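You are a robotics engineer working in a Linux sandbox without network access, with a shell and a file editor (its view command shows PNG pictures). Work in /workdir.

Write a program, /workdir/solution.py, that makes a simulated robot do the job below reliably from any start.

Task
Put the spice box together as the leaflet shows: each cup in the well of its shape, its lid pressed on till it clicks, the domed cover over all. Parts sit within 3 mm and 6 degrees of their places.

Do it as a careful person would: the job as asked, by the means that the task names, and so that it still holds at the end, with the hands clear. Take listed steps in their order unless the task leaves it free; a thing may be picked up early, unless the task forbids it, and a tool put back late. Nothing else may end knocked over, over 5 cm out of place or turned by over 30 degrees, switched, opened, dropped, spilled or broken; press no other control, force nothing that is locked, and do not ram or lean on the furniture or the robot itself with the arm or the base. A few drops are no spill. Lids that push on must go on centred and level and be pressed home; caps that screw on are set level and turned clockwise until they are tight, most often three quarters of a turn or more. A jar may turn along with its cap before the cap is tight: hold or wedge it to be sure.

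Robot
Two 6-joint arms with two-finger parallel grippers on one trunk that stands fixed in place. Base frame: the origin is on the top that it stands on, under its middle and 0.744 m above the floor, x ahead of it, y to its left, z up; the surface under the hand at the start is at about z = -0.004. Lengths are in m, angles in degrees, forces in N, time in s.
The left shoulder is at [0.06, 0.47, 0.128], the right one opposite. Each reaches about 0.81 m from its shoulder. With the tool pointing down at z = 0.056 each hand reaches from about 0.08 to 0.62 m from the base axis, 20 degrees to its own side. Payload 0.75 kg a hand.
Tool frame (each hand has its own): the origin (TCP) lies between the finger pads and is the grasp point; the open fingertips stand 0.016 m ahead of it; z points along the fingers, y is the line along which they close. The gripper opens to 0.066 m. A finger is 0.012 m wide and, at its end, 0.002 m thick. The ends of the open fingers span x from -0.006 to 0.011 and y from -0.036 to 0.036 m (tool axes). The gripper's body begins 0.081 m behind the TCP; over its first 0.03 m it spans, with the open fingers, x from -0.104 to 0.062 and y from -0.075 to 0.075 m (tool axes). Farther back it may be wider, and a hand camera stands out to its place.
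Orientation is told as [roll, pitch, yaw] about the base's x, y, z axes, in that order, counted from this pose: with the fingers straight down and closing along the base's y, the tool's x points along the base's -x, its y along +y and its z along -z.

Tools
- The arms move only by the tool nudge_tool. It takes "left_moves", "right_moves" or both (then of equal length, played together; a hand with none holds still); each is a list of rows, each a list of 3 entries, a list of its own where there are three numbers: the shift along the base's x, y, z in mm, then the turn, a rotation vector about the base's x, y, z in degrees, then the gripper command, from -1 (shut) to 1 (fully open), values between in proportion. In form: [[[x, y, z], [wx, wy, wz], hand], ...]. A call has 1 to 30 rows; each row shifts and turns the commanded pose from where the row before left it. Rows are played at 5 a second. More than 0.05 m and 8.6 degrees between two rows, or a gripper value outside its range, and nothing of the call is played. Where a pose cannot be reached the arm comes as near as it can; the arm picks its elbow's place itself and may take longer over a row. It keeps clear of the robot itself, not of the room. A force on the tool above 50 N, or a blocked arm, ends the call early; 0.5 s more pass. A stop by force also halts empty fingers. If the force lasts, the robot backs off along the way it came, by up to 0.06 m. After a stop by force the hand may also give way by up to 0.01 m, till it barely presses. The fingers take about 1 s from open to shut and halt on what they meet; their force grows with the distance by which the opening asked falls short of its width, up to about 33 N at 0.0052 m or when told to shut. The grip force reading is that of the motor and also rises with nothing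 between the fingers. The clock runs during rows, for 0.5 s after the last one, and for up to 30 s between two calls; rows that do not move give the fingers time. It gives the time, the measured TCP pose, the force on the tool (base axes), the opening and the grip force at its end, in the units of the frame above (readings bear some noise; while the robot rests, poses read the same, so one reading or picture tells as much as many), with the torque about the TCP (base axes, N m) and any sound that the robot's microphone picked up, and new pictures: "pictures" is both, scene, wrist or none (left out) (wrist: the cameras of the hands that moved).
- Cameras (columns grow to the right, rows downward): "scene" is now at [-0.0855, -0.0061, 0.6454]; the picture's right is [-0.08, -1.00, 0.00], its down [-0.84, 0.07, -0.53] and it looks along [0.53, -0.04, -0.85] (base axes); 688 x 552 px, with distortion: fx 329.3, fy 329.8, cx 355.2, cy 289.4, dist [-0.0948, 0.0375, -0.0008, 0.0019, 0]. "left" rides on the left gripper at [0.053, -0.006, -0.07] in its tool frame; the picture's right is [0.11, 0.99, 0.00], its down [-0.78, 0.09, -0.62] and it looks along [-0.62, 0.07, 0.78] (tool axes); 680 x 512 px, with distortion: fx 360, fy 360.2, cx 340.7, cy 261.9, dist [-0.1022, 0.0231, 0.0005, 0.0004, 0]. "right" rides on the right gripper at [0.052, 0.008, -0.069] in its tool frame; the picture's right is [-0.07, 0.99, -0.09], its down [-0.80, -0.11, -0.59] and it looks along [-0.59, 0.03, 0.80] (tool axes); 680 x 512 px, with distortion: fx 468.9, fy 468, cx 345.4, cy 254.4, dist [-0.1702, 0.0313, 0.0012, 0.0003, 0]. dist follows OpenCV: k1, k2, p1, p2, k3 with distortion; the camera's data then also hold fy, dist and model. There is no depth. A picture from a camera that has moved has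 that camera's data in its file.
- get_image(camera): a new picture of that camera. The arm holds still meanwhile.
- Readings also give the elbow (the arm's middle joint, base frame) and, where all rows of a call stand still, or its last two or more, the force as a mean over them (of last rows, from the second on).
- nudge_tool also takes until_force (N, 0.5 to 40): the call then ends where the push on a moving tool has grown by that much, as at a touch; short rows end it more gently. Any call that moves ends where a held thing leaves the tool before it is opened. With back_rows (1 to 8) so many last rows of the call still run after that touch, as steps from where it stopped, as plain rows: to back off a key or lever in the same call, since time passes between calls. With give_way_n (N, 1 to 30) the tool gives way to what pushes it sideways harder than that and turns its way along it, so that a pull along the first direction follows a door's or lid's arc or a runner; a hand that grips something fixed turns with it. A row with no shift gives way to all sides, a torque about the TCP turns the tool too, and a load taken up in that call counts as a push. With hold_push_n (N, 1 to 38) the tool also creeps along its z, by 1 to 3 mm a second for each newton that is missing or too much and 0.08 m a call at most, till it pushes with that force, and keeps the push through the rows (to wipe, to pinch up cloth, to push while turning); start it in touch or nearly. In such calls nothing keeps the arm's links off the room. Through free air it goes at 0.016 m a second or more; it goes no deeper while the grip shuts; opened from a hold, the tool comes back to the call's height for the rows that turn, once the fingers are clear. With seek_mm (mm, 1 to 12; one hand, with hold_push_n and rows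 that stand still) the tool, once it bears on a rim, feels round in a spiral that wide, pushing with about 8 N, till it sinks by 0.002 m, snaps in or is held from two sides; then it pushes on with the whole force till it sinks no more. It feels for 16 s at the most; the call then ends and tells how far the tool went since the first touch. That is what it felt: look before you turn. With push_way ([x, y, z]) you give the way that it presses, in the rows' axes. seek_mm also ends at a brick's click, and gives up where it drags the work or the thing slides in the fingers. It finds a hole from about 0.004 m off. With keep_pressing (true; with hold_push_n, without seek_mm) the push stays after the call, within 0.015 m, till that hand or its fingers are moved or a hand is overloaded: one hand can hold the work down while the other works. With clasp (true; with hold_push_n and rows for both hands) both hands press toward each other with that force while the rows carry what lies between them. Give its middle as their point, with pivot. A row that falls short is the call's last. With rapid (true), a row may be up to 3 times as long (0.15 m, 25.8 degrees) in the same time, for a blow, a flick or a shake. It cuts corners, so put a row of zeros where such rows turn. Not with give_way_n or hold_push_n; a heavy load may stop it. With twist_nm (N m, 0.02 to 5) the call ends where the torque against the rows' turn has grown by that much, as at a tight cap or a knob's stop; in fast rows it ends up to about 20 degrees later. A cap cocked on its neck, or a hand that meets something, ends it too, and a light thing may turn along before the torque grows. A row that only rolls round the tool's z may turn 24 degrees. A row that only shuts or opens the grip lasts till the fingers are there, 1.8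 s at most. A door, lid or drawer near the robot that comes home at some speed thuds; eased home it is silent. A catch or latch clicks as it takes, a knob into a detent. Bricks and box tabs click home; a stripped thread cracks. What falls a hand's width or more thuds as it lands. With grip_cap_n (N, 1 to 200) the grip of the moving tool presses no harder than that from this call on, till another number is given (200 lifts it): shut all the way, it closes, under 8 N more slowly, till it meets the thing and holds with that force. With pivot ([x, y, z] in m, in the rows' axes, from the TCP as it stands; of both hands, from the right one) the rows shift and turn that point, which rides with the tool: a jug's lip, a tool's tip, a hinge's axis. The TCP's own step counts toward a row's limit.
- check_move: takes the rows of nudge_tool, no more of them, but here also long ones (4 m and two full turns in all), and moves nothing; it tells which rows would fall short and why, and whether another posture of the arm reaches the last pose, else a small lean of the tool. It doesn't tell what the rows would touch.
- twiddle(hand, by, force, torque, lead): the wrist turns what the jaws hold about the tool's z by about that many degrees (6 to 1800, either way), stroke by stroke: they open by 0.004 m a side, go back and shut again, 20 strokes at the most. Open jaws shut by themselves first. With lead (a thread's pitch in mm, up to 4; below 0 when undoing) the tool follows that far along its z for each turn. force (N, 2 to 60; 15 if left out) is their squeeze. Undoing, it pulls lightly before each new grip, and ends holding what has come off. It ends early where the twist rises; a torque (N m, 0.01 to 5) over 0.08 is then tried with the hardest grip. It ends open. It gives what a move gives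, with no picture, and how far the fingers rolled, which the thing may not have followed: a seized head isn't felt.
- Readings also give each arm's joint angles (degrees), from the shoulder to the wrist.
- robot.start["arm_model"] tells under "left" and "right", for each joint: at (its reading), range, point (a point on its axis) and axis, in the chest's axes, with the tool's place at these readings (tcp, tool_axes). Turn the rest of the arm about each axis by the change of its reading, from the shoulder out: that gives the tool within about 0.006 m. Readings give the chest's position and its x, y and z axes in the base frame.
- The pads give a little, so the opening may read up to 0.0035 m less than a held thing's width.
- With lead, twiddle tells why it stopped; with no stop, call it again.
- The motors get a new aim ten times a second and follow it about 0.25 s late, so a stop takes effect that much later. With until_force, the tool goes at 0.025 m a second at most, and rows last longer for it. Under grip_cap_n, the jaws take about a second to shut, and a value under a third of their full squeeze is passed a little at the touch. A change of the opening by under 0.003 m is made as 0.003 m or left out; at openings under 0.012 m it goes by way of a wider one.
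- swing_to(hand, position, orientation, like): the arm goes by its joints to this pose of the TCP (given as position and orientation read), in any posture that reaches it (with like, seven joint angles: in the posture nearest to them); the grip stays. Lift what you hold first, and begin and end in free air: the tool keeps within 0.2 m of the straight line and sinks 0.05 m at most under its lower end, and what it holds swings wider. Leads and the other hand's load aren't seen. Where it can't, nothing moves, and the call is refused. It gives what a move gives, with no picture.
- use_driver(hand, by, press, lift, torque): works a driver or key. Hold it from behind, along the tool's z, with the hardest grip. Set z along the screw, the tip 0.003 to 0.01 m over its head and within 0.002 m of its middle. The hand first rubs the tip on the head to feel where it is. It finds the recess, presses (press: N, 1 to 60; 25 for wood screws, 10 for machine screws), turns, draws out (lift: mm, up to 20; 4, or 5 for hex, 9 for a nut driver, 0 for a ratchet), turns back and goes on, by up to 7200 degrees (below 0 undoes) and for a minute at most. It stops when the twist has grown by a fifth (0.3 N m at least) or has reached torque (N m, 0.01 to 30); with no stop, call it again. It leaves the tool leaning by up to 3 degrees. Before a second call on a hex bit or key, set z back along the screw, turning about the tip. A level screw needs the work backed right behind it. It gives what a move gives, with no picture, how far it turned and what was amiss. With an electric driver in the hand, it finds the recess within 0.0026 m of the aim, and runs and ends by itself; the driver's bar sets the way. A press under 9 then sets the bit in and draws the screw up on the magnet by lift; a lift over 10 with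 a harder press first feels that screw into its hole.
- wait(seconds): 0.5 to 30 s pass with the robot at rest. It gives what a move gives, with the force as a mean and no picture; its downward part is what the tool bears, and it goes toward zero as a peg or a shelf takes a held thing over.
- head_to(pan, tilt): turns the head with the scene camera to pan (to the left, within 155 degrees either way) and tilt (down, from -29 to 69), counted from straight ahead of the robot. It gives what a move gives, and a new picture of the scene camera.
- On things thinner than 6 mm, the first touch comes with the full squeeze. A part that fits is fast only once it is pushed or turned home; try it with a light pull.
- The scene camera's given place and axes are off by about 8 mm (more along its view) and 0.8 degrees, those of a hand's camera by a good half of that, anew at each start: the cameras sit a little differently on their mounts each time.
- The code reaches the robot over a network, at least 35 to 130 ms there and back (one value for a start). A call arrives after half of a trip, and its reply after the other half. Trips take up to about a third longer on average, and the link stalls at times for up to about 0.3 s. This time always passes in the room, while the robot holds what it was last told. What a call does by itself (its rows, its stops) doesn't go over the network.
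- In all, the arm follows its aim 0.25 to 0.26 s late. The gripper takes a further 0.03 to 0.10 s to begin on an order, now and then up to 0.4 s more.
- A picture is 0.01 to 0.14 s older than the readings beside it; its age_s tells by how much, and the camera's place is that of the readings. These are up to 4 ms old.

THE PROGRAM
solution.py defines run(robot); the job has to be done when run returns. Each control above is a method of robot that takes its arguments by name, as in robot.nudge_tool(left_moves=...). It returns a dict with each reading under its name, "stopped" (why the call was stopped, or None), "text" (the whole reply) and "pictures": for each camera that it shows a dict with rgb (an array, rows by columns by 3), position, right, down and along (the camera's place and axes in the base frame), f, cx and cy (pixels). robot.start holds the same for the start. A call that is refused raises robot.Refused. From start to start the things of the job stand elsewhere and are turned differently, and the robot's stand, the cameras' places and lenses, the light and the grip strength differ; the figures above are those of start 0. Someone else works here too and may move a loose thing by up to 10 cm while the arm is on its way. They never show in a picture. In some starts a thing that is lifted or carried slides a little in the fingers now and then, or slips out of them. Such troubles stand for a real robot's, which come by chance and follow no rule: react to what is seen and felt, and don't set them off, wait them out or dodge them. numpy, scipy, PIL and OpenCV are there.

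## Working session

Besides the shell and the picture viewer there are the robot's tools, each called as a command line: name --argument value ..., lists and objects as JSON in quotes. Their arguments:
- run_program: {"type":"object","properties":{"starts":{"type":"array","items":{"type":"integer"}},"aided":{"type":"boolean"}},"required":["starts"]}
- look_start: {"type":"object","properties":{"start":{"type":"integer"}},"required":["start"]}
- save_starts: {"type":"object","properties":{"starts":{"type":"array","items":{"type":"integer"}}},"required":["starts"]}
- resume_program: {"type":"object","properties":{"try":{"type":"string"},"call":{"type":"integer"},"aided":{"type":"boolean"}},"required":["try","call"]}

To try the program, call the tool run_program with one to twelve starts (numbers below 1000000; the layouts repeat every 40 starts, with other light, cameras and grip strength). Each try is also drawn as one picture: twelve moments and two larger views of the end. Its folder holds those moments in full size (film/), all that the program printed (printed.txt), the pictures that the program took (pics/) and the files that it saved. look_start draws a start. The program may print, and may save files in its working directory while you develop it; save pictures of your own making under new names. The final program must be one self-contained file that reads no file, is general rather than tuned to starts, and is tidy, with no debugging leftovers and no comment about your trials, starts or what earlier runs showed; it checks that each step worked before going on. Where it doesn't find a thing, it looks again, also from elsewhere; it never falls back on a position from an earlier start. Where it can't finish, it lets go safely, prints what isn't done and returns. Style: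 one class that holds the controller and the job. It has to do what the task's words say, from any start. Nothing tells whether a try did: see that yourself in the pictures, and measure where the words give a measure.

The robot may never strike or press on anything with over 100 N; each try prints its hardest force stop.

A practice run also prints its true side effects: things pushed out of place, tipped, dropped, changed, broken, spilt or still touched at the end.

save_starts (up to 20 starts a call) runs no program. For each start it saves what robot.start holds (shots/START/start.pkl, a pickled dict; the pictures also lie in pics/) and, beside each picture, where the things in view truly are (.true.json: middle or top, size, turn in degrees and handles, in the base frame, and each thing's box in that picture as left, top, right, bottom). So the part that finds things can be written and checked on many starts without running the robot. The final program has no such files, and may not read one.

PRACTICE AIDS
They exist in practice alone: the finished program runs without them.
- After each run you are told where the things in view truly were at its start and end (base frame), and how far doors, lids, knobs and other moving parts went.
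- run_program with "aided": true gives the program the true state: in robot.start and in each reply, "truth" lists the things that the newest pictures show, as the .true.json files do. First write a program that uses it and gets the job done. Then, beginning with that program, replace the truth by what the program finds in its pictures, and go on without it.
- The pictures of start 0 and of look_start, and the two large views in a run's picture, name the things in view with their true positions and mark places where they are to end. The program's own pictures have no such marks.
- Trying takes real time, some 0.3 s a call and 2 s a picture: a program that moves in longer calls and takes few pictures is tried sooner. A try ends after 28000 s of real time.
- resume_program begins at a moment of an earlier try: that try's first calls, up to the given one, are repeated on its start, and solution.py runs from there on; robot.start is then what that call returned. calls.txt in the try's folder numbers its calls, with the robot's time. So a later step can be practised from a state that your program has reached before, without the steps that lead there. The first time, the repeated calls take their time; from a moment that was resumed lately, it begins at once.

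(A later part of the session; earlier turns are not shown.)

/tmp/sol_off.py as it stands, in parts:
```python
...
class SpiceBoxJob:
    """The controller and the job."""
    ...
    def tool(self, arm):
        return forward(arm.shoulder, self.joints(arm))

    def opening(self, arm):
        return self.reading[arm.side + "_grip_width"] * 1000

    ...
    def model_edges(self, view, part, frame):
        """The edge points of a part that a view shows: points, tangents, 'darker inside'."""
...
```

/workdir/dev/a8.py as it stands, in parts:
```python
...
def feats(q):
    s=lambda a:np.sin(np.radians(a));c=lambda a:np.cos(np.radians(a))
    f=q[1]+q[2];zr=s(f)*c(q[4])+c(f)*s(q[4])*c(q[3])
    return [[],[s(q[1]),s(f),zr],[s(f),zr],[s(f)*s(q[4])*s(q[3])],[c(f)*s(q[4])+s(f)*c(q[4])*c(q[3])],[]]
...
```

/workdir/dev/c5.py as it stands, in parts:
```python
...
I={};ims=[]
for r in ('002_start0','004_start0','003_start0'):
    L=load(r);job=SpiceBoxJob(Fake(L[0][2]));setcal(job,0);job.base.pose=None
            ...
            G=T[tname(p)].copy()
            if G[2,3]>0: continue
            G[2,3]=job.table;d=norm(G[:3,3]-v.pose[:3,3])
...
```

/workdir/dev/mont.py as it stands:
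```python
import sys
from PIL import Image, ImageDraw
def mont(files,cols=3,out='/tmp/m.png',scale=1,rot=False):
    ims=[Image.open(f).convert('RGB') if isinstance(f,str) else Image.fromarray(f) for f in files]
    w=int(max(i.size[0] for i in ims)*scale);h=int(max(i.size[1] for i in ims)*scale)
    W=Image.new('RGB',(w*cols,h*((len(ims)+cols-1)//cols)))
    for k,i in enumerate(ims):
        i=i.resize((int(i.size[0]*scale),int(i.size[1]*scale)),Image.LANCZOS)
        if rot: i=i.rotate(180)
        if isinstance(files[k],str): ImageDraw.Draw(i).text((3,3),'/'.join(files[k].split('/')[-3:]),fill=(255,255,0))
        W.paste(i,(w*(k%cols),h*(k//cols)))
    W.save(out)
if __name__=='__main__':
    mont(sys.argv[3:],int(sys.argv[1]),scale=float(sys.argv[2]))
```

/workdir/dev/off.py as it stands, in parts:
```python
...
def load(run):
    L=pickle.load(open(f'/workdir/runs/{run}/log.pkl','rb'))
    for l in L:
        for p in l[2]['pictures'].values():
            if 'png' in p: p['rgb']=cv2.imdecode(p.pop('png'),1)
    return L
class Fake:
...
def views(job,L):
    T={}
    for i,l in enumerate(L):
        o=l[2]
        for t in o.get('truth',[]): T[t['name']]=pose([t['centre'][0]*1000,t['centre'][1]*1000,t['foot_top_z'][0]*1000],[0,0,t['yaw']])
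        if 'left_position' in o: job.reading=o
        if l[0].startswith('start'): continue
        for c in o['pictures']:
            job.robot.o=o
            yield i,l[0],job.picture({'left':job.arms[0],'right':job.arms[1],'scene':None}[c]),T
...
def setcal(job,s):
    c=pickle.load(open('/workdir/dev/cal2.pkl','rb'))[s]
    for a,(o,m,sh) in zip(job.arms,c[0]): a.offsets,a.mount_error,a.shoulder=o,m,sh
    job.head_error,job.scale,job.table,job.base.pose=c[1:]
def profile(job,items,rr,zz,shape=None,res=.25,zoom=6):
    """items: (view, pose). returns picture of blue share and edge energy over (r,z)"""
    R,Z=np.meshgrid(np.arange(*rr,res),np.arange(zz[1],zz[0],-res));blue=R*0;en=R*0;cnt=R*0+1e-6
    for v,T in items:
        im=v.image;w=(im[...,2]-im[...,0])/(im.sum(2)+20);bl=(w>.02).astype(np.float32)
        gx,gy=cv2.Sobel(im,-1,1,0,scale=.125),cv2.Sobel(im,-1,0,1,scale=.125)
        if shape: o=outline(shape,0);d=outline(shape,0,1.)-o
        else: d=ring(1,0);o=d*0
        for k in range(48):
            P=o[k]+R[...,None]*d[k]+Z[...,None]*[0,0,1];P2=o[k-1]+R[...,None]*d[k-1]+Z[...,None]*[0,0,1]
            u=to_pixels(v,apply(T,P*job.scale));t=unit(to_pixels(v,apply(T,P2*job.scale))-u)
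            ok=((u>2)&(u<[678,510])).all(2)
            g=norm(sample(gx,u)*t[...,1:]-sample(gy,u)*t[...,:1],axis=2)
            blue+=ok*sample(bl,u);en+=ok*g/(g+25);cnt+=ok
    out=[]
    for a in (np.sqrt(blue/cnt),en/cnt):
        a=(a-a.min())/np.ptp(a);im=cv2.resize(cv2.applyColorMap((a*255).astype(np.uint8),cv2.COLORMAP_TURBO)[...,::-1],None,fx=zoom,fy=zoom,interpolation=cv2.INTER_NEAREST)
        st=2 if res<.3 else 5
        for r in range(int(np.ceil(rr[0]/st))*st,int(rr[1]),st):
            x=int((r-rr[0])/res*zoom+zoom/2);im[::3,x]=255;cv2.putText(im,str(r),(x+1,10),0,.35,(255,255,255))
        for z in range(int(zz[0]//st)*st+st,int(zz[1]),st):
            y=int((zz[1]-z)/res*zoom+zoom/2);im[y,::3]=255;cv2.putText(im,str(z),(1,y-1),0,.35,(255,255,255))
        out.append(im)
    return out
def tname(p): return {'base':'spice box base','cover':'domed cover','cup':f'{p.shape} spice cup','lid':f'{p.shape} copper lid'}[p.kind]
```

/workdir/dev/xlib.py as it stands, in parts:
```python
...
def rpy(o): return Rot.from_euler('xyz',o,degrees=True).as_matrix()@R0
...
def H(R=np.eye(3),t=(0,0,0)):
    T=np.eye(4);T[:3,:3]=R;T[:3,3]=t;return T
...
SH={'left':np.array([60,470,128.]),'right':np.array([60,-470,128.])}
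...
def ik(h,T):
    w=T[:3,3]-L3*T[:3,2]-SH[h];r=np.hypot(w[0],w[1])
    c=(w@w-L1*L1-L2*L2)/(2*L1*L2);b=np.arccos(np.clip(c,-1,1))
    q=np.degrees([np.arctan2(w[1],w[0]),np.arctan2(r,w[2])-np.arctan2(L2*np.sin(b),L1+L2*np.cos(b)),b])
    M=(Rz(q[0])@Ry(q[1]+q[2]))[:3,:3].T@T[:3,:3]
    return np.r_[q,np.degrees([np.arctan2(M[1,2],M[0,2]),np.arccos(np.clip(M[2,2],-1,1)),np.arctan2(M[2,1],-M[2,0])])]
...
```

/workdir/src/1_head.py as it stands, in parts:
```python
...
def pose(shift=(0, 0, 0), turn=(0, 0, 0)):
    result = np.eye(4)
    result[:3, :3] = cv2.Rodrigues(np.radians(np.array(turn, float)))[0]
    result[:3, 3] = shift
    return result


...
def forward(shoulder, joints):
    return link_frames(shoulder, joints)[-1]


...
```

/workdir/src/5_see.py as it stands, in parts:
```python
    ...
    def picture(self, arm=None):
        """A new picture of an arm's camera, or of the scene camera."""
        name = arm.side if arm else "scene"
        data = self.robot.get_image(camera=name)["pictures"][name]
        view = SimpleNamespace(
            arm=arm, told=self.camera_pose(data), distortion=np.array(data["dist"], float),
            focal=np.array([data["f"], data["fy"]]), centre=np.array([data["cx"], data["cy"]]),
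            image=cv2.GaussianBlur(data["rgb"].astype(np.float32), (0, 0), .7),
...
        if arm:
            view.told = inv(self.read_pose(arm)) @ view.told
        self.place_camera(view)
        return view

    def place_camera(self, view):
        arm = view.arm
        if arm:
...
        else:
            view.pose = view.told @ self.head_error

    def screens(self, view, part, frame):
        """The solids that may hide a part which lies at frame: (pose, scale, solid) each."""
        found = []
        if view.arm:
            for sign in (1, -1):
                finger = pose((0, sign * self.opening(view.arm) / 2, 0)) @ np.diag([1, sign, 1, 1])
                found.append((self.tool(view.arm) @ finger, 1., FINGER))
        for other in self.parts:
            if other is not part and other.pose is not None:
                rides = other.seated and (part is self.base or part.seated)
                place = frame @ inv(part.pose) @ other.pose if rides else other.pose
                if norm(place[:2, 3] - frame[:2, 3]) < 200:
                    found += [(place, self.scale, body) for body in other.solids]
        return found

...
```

View /tmp/m.png

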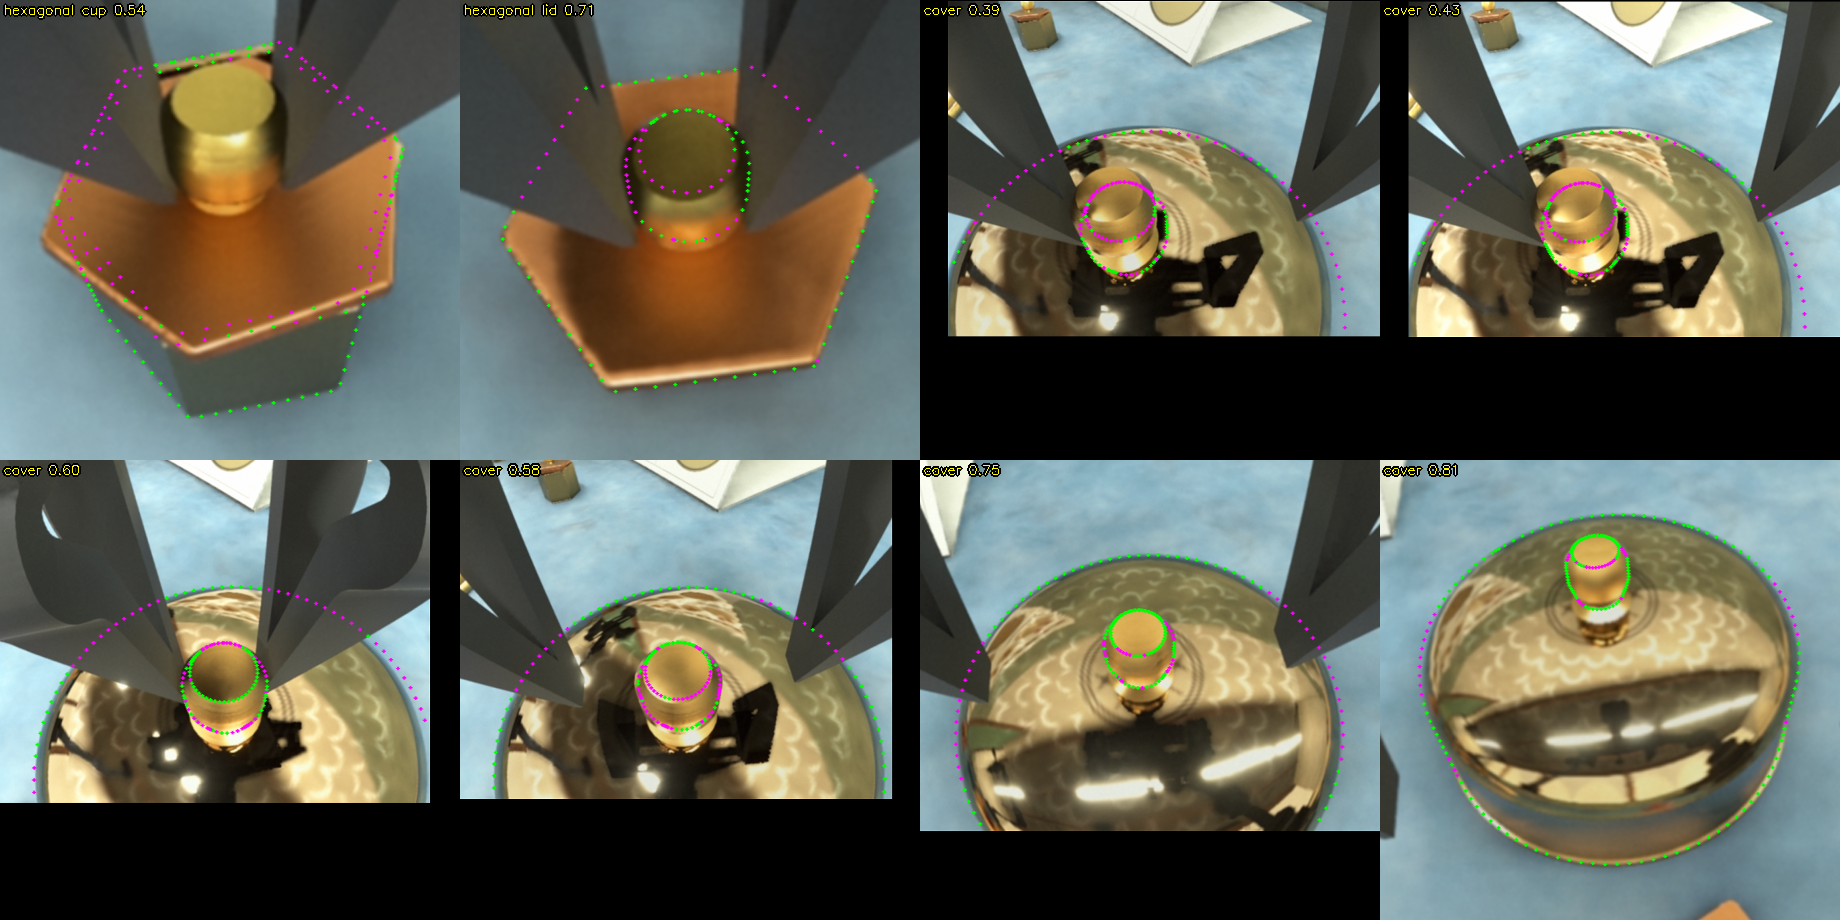

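View /tmp/m2.png

```text
The path /tmp/m2.png does not exist. Please provide a valid path.
```

```bash
cd /workdir/src; python3 - <<'E'
s=open('5_see.py').read()
s=s.replace('''.astype(np.float32), (0, 0), .7),
            joints=self.joints(arm) - arm.offsets if arm else None)
        if arm:
''','''.astype(np.float32), (0, 0), .7))
        if arm:
            view.joints, view.opening = self.joints(arm) - arm.offsets, self.opening(arm)
''')
s=s.replace("            view.pose = forward(arm.shoulder, view.joints + arm.offsets) @ view.told @ arm.mount_error","            view.tool = forward(arm.shoulder, view.joints + arm.offsets)\n            view.pose = view.tool @ view.told @ arm.mount_error")
s=s.replace("self.opening(view.arm) / 2","view.opening / 2").replace("self.tool(view.arm) @ finger","view.tool @ finger")
open('5_see.py','w').write(s)
E
cd ../dev; sed -i "s/if 'left_position' in o: job.reading=o/job.reading={**job.reading,**o}/; s/blue=R\*0;en=R\*0/blue=R*0.;en=R*0./" off.py
sed -i "s/if G\[2,3\]>0: continue/if G[2,3]>0 or (r[:3]=='004' and p.shape and i>20): continue/; s/('002_start0','004_start0','003_start0')/('002_start0','004_start0')/" c5.py; python3 c5.py; python3 -c "
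from off import *
L=load('002_start0')
for l in L[14:22]: print(l[0],list(l[2].keys())[:5],list(l[2]['pictures']))"
```

```text
hexagonal cup [0.97 0.95 0.94 0.93 0.99 0.91 0.92 0.86]
hexagonal lid [0.77 0.76 0.64 0.76 0.63 0.72]
cover [0.81 0.75 0.39 0.43 0.58 0.6 ]
get_image:base ['stopped', 'text', 'taken', 'truth', 'pictures'] ['right']
nudge_tool: ['stopped', 'text', 't', 'left_position', 'left_orientation'] []
nudge_tool: ['stopped', 'text', 't', 'left_position', 'left_orientation'] []
get_image:base ['stopped', 'text', 'taken', 'truth', 'pictures'] ['right']
nudge_tool: ['stopped', 'text', 't', 'left_position', 'left_orientation'] []
nudge_tool: ['stopped', 'text', 't', 'left_position', 'left_orientation'] []
get_image:base ['stopped', 'text', 'taken', 'truth', 'pictures'] ['right']
nudge_tool: ['stopped', 'text', 't', 'left_position', 'left_orientation'] []
```

```bash
cd /workdir/dev; python3 -c "
from off import *
L=load('002_start0');job=SpiceBoxJob(Fake(L[0][2]));setcal(job,0);job.base.pose=None
print(L[14][2]['taken'],L[14][2]['text'][:300])
for i,tag,v,T in views(job,L):
    if v.arm and i%4==0:
        p=min(job.parts[1:],key=lambda p:norm(T[tname(p)][:3,3]-v.pose[:3,3]));G=T[tname(p)]
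        print(i,tag,p.name,G[:3,3],v.pose[:3,3],len(job.model_edges(v,p,G)[0]))
"; cat x1.py | tail -32
```

```text
 taken
20 get_image:base hexagonal lid [305. -45.  -4.] [149.29 -68.29 109.27] 0
28 nudge_tool:step hexagonal lid [305. -45.  -4.] [ 151.6  -101.18  128.72] 0
32 nudge_tool:step hexagonal lid [305. -45.  -4.] [ 157.06 -102.55  129.03] 0
36 nudge_tool:step hexagonal lid [305. -45.  -4.] [ 158.88 -103.14  128.83] 0
40 nudge_tool:step hexagonal lid [305. -45.  -4.] [ 153.72 -101.66  128.54] 0
44 nudge_tool:step hexagonal lid [305. -45.  -4.] [ 150.68 -100.29  130.23] 0
48 nudge_tool:step hexagonal lid [305. -45.  -4.] [150.38 -94.7  132.84] 0
52 nudge_tool:step hexagonal lid [305. -45.  -4.] [150.76 -92.99 132.35] 0
56 nudge_tool:step hexagonal lid [305. -45.  -4.] [149.65 -99.29 128.82] 0
60 nudge_tool:step hexagonal lid [305. -45.  -4.] [ 148.98 -101.91  130.89] 0
64 nudge_tool:step hexagonal lid [305. -45.  -4.] [ 148.51 -103.33  135.91] 0
68 nudge_tool:step hexagonal lid [305. -45.  -4.] [ 148.98 -101.33  137.03] 0
72 nudge_tool:step hexagonal lid [305. -45.  -4.] [ 149.26 -100.52  135.34] 0
80 get_image:hextop hexagonal lid [305. -45.  -4.] [300.54 -46.91 153.18] 116
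92 nudge_tool:grip hexagonal lid [305. -45.  -4.] [249.83 -95.3  217.01] 126
        o=x.call('head_to',pan=0,tilt=60); print(o['text'])
        o=x.call('head_to',pan=5,tilt=40)
        o=x.pic('scene'); print(o['text'],o.keys())
        o=x.call('check_move',right_moves=[[[0,0,-100],[0,0,0],1],[[-100,0,-180],[0,0,0],1],[[600,0,0],[0,0,0],1]]); print(o)
        o=x.call('check_move',right_moves=[[[0,0,-100],[0,0,0],1]]); print(o)
        h='right'
        Y=lambda a: rv([0,0,a])@R0
        x.go(h,[0.2,-0.02,0.25],Y(80))
        for z,t,off in [(0.12,0,0.07),(0.07,0,0.05),(0.04,0,0.02),(0.1,30,0)]:
            x.go(h,[0.155,-0.007-off,z],rv([0,0,90])@rv([0,t,0])@R0,2); x.pic(h,'base')
        x.go(h,[0.155,-0.057,0.06],Y(90),2)
        for ax in range(3):
            for sg in (1,-1):
                for i in range(8):
                    d=np.zeros(3); d[ax]=sg*1.5
                    o=x.rel(h,d,tag='step',pictures='wrist')
                    print('step',d,o['right_position'],o['right_orientation'],o['right_contact_force'],o['right_joint angles'])
        x.go(h,[0.25,-0.03,0.1],Y(90))
        for c in ([0.305,-0.045,0.01],[0.314,0.013,0.025]):
            c=np.array(c)
            x.go(h,c+[0,-0.03,0.05],Y(90),2); x.pic(h,'hex')
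            x.go(h,c+[0,0,0.06],rv([0,0,90])@rv([0,30,0])@R0,2); x.pic(h,'hextop')
        x.go(h,[0.305,-0.075,0.04],rv([0,0,90])@rv([0,-10,0])@R0,2); x.pic(h,'hexside')
        x.go(h,[0.25,-0.05,0.15],Y(90))
        for g in (0.5,0,-0.5,-1):
            o=x.rel(h,[0,0,0],g=g,pictures='wrist',tag='grip'); print(g,o['right_grip_width'],o['right_grasp_force'])
        x.rel(h,[0,0,0],g=1)
        x.go(h,[0.15,-0.25,0.18],Y(0),2); x.pic(h,'cover')
        x.go(h,[0.25,-0.25,0.13],Y(0),2); x.pic(h,'cover')
        x.pic('scene')
    finally:
        x.save()
```

```bash
cd /workdir/dev; cat > a10.py <<'E'
from a8 import *
AA={j:[] for j in range(6)}
for s in (6,1):
    O=pickle.load(open(f'../runs/007_start{s}/out.pkl','rb'))
    for h in SH:
        D=[o for o in O if o[0]==h and o[1]=='wide']
        C=np.array([o[2] for o in D]);Q=np.array([ik(h,H(rpy(o[3]['orientation']),np.array(o[3]['position'])*1000)) for o in D])
        for j in range(6):
            k=[i for i in range(1,30) if abs(C[i,j]-C[i-1,j])>2]
            A=np.array([[np.sign(C[i,j]-C[i-1,j])]+feats(Q[i])[j] for i in k]);b=(C-Q)[k,j];AA[j].append((A,b))
            w=np.linalg.lstsq(A,b,rcond=None)[0];print(s,h,j,w,(A@w-b).std().round(2),end=' | ')
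        print()
for j in range(6):
    A=np.vstack([a for a,b in AA[j]]);b=np.concatenate([b for a,b in AA[j]]);w=np.linalg.lstsq(A,b,rcond=None)[0];print(j,w,(A@w-b).std())
E
python3 a10.py; grep -n "^[0-9]* \[" ../runs/004_start0/printed.txt | head -16
```

```text
6 left 0 [0.224] 0.11 | 6 left 1 [ 0.556 -0.895 -0.396  0.07 ] 0.18 | 6 left 2 [ 0.547 -0.724 -0.357] 0.27 | 6 left 3 [0.086 0.707] 0.16 | 6 left 4 [ 0.089 -0.285] 0.24 | 6 left 5 [0.313] 0.25 | 
6 right 0 [0.253] 0.14 | 6 right 1 [ 0.482 -0.592 -0.542 -0.164] 0.22 | 6 right 2 [ 0.506 -0.502  0.002] 0.23 | 6 right 3 [0.092 0.765] 0.2 | 6 right 4 [ 0.156 -0.423] 0.19 | 6 right 5 [0.246] 0.21 | 
1 left 0 [0.307] 0.12 | 1 left 1 [ 0.544 -0.993 -0.494 -0.054] 0.23 | 1 left 2 [ 0.538 -0.634 -0.051] 0.37 | 1 left 3 [0.144 0.464] 0.14 | 1 left 4 [ 0.057 -0.512] 0.31 | 1 left 5 [0.307] 0.28 | 
1 right 0 [0.367] 0.12 | 1 right 1 [ 0.518 -0.717 -0.539 -0.102] 0.19 | 1 right 2 [ 0.534 -0.525 -0.123] 0.27 | 1 right 3 [0.121 0.708] 0.16 | 1 right 4 [ 0.09  -0.487] 0.28 | 1 right 5 [0.391] 0.19 | 
0 [0.29] 0.1371748459269732
1 [ 0.528 -0.784 -0.502 -0.078] 0.21993916210541734
2 [ 0.537 -0.594 -0.099] 0.30628581394458226
3 [0.106 0.685] 0.1804212452147641
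4 [ 0.095 -0.432] 0.2661287696078589
5 [0.314] 0.24455537969160396
30:0 [316.15  17.16  55.21] [5.62, 10.55, 13.66] [-0.13, 0.02, 0.13] ['t: 67.1', 'stops so far: 1, the hardest at 50 N']
31:1 [316.15  17.16  55.21] [-1.2, -1.44, 12.71] [-0.01, 0.0, 0.14] ['t: 68.5', 'stops so far: 1, the hardest at 50 N']
32:2 [316.15  17.26  55.12] [3.09, 7.17, 16.66] [-0.12, 0.07, 0.07] ['t: 69.9', 'stops so far: 1, the hardest at 50 N']
33:3 [316.15  17.26  55.03] [2.48, 5.83, 17.91] [-0.1, 0.1, 0.08] ['t: 71.4', 'stops so far: 1, the hardest at 50 N']
34:4 [316.14  17.56  54.65] [2.78, 5.43, 19.2] [-0.12, 0.1, 0.08] ['t: 72.8', 'stops so far: 1, the hardest at 50 N']
35:5 [316.15  17.66  54.36] [1.8, 4.09, 20.31] [-0.1, 0.14, 0.08] ['t: 74.1', 'stops so far: 1, the hardest at 50 N']
36:6 [316.24  17.76  54.27] [1.61, 3.45, 22.35] [-0.11, 0.25, 0.07] ['t: 75.7', 'stops so far: 1, the hardest at 50 N']
37:7 [316.45  17.76  53.77] [1.64, 3.15, 24.32] [-0.15, 0.31, 0.08] ['t: 77.0', 'stops so far: 1, the hardest at 50 N']
38:8 [316.54  17.86  53.8 ] [2.38, 3.98, 25.02] [-0.18, 0.32, 0.03] ['t: 78.4', 'stops so far: 1, the hardest at 50 N']
39:9 [316.74  17.96  53.7 ] [1.77, 3.86, 27.14] [-0.18, 0.35, 0.05] ['t: 79.9', 'stops so far: 1, the hardest at 50 N']
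40:10 [316.94  18.16  53.61] [1.32, 3.04, 28.79] [-0.25, 0.42, 0.1] ['t: 81.3', 'stops so far: 1, the hardest at 50 N']
41:11 [317.23  18.56  53.92] [0.74, 1.79, 30.17] [-0.23, 0.44, 0.06] ['t: 82.7', 'stops so far: 1, the hardest at 50 N']
42:12 [317.53  18.87  53.84] [1.72, 2.96, 32.85] [-0.3, 0.45, 0.06] ['t: 84.2', 'stops so far: 1, the hardest at 50 N']
43:13 [317.93  18.97  53.76] [0.39, -0.12, 33.29] [-0.29, 0.44, 0.06] ['t: 85.6', 'stops so far: 1, the hardest at 50 N']
```

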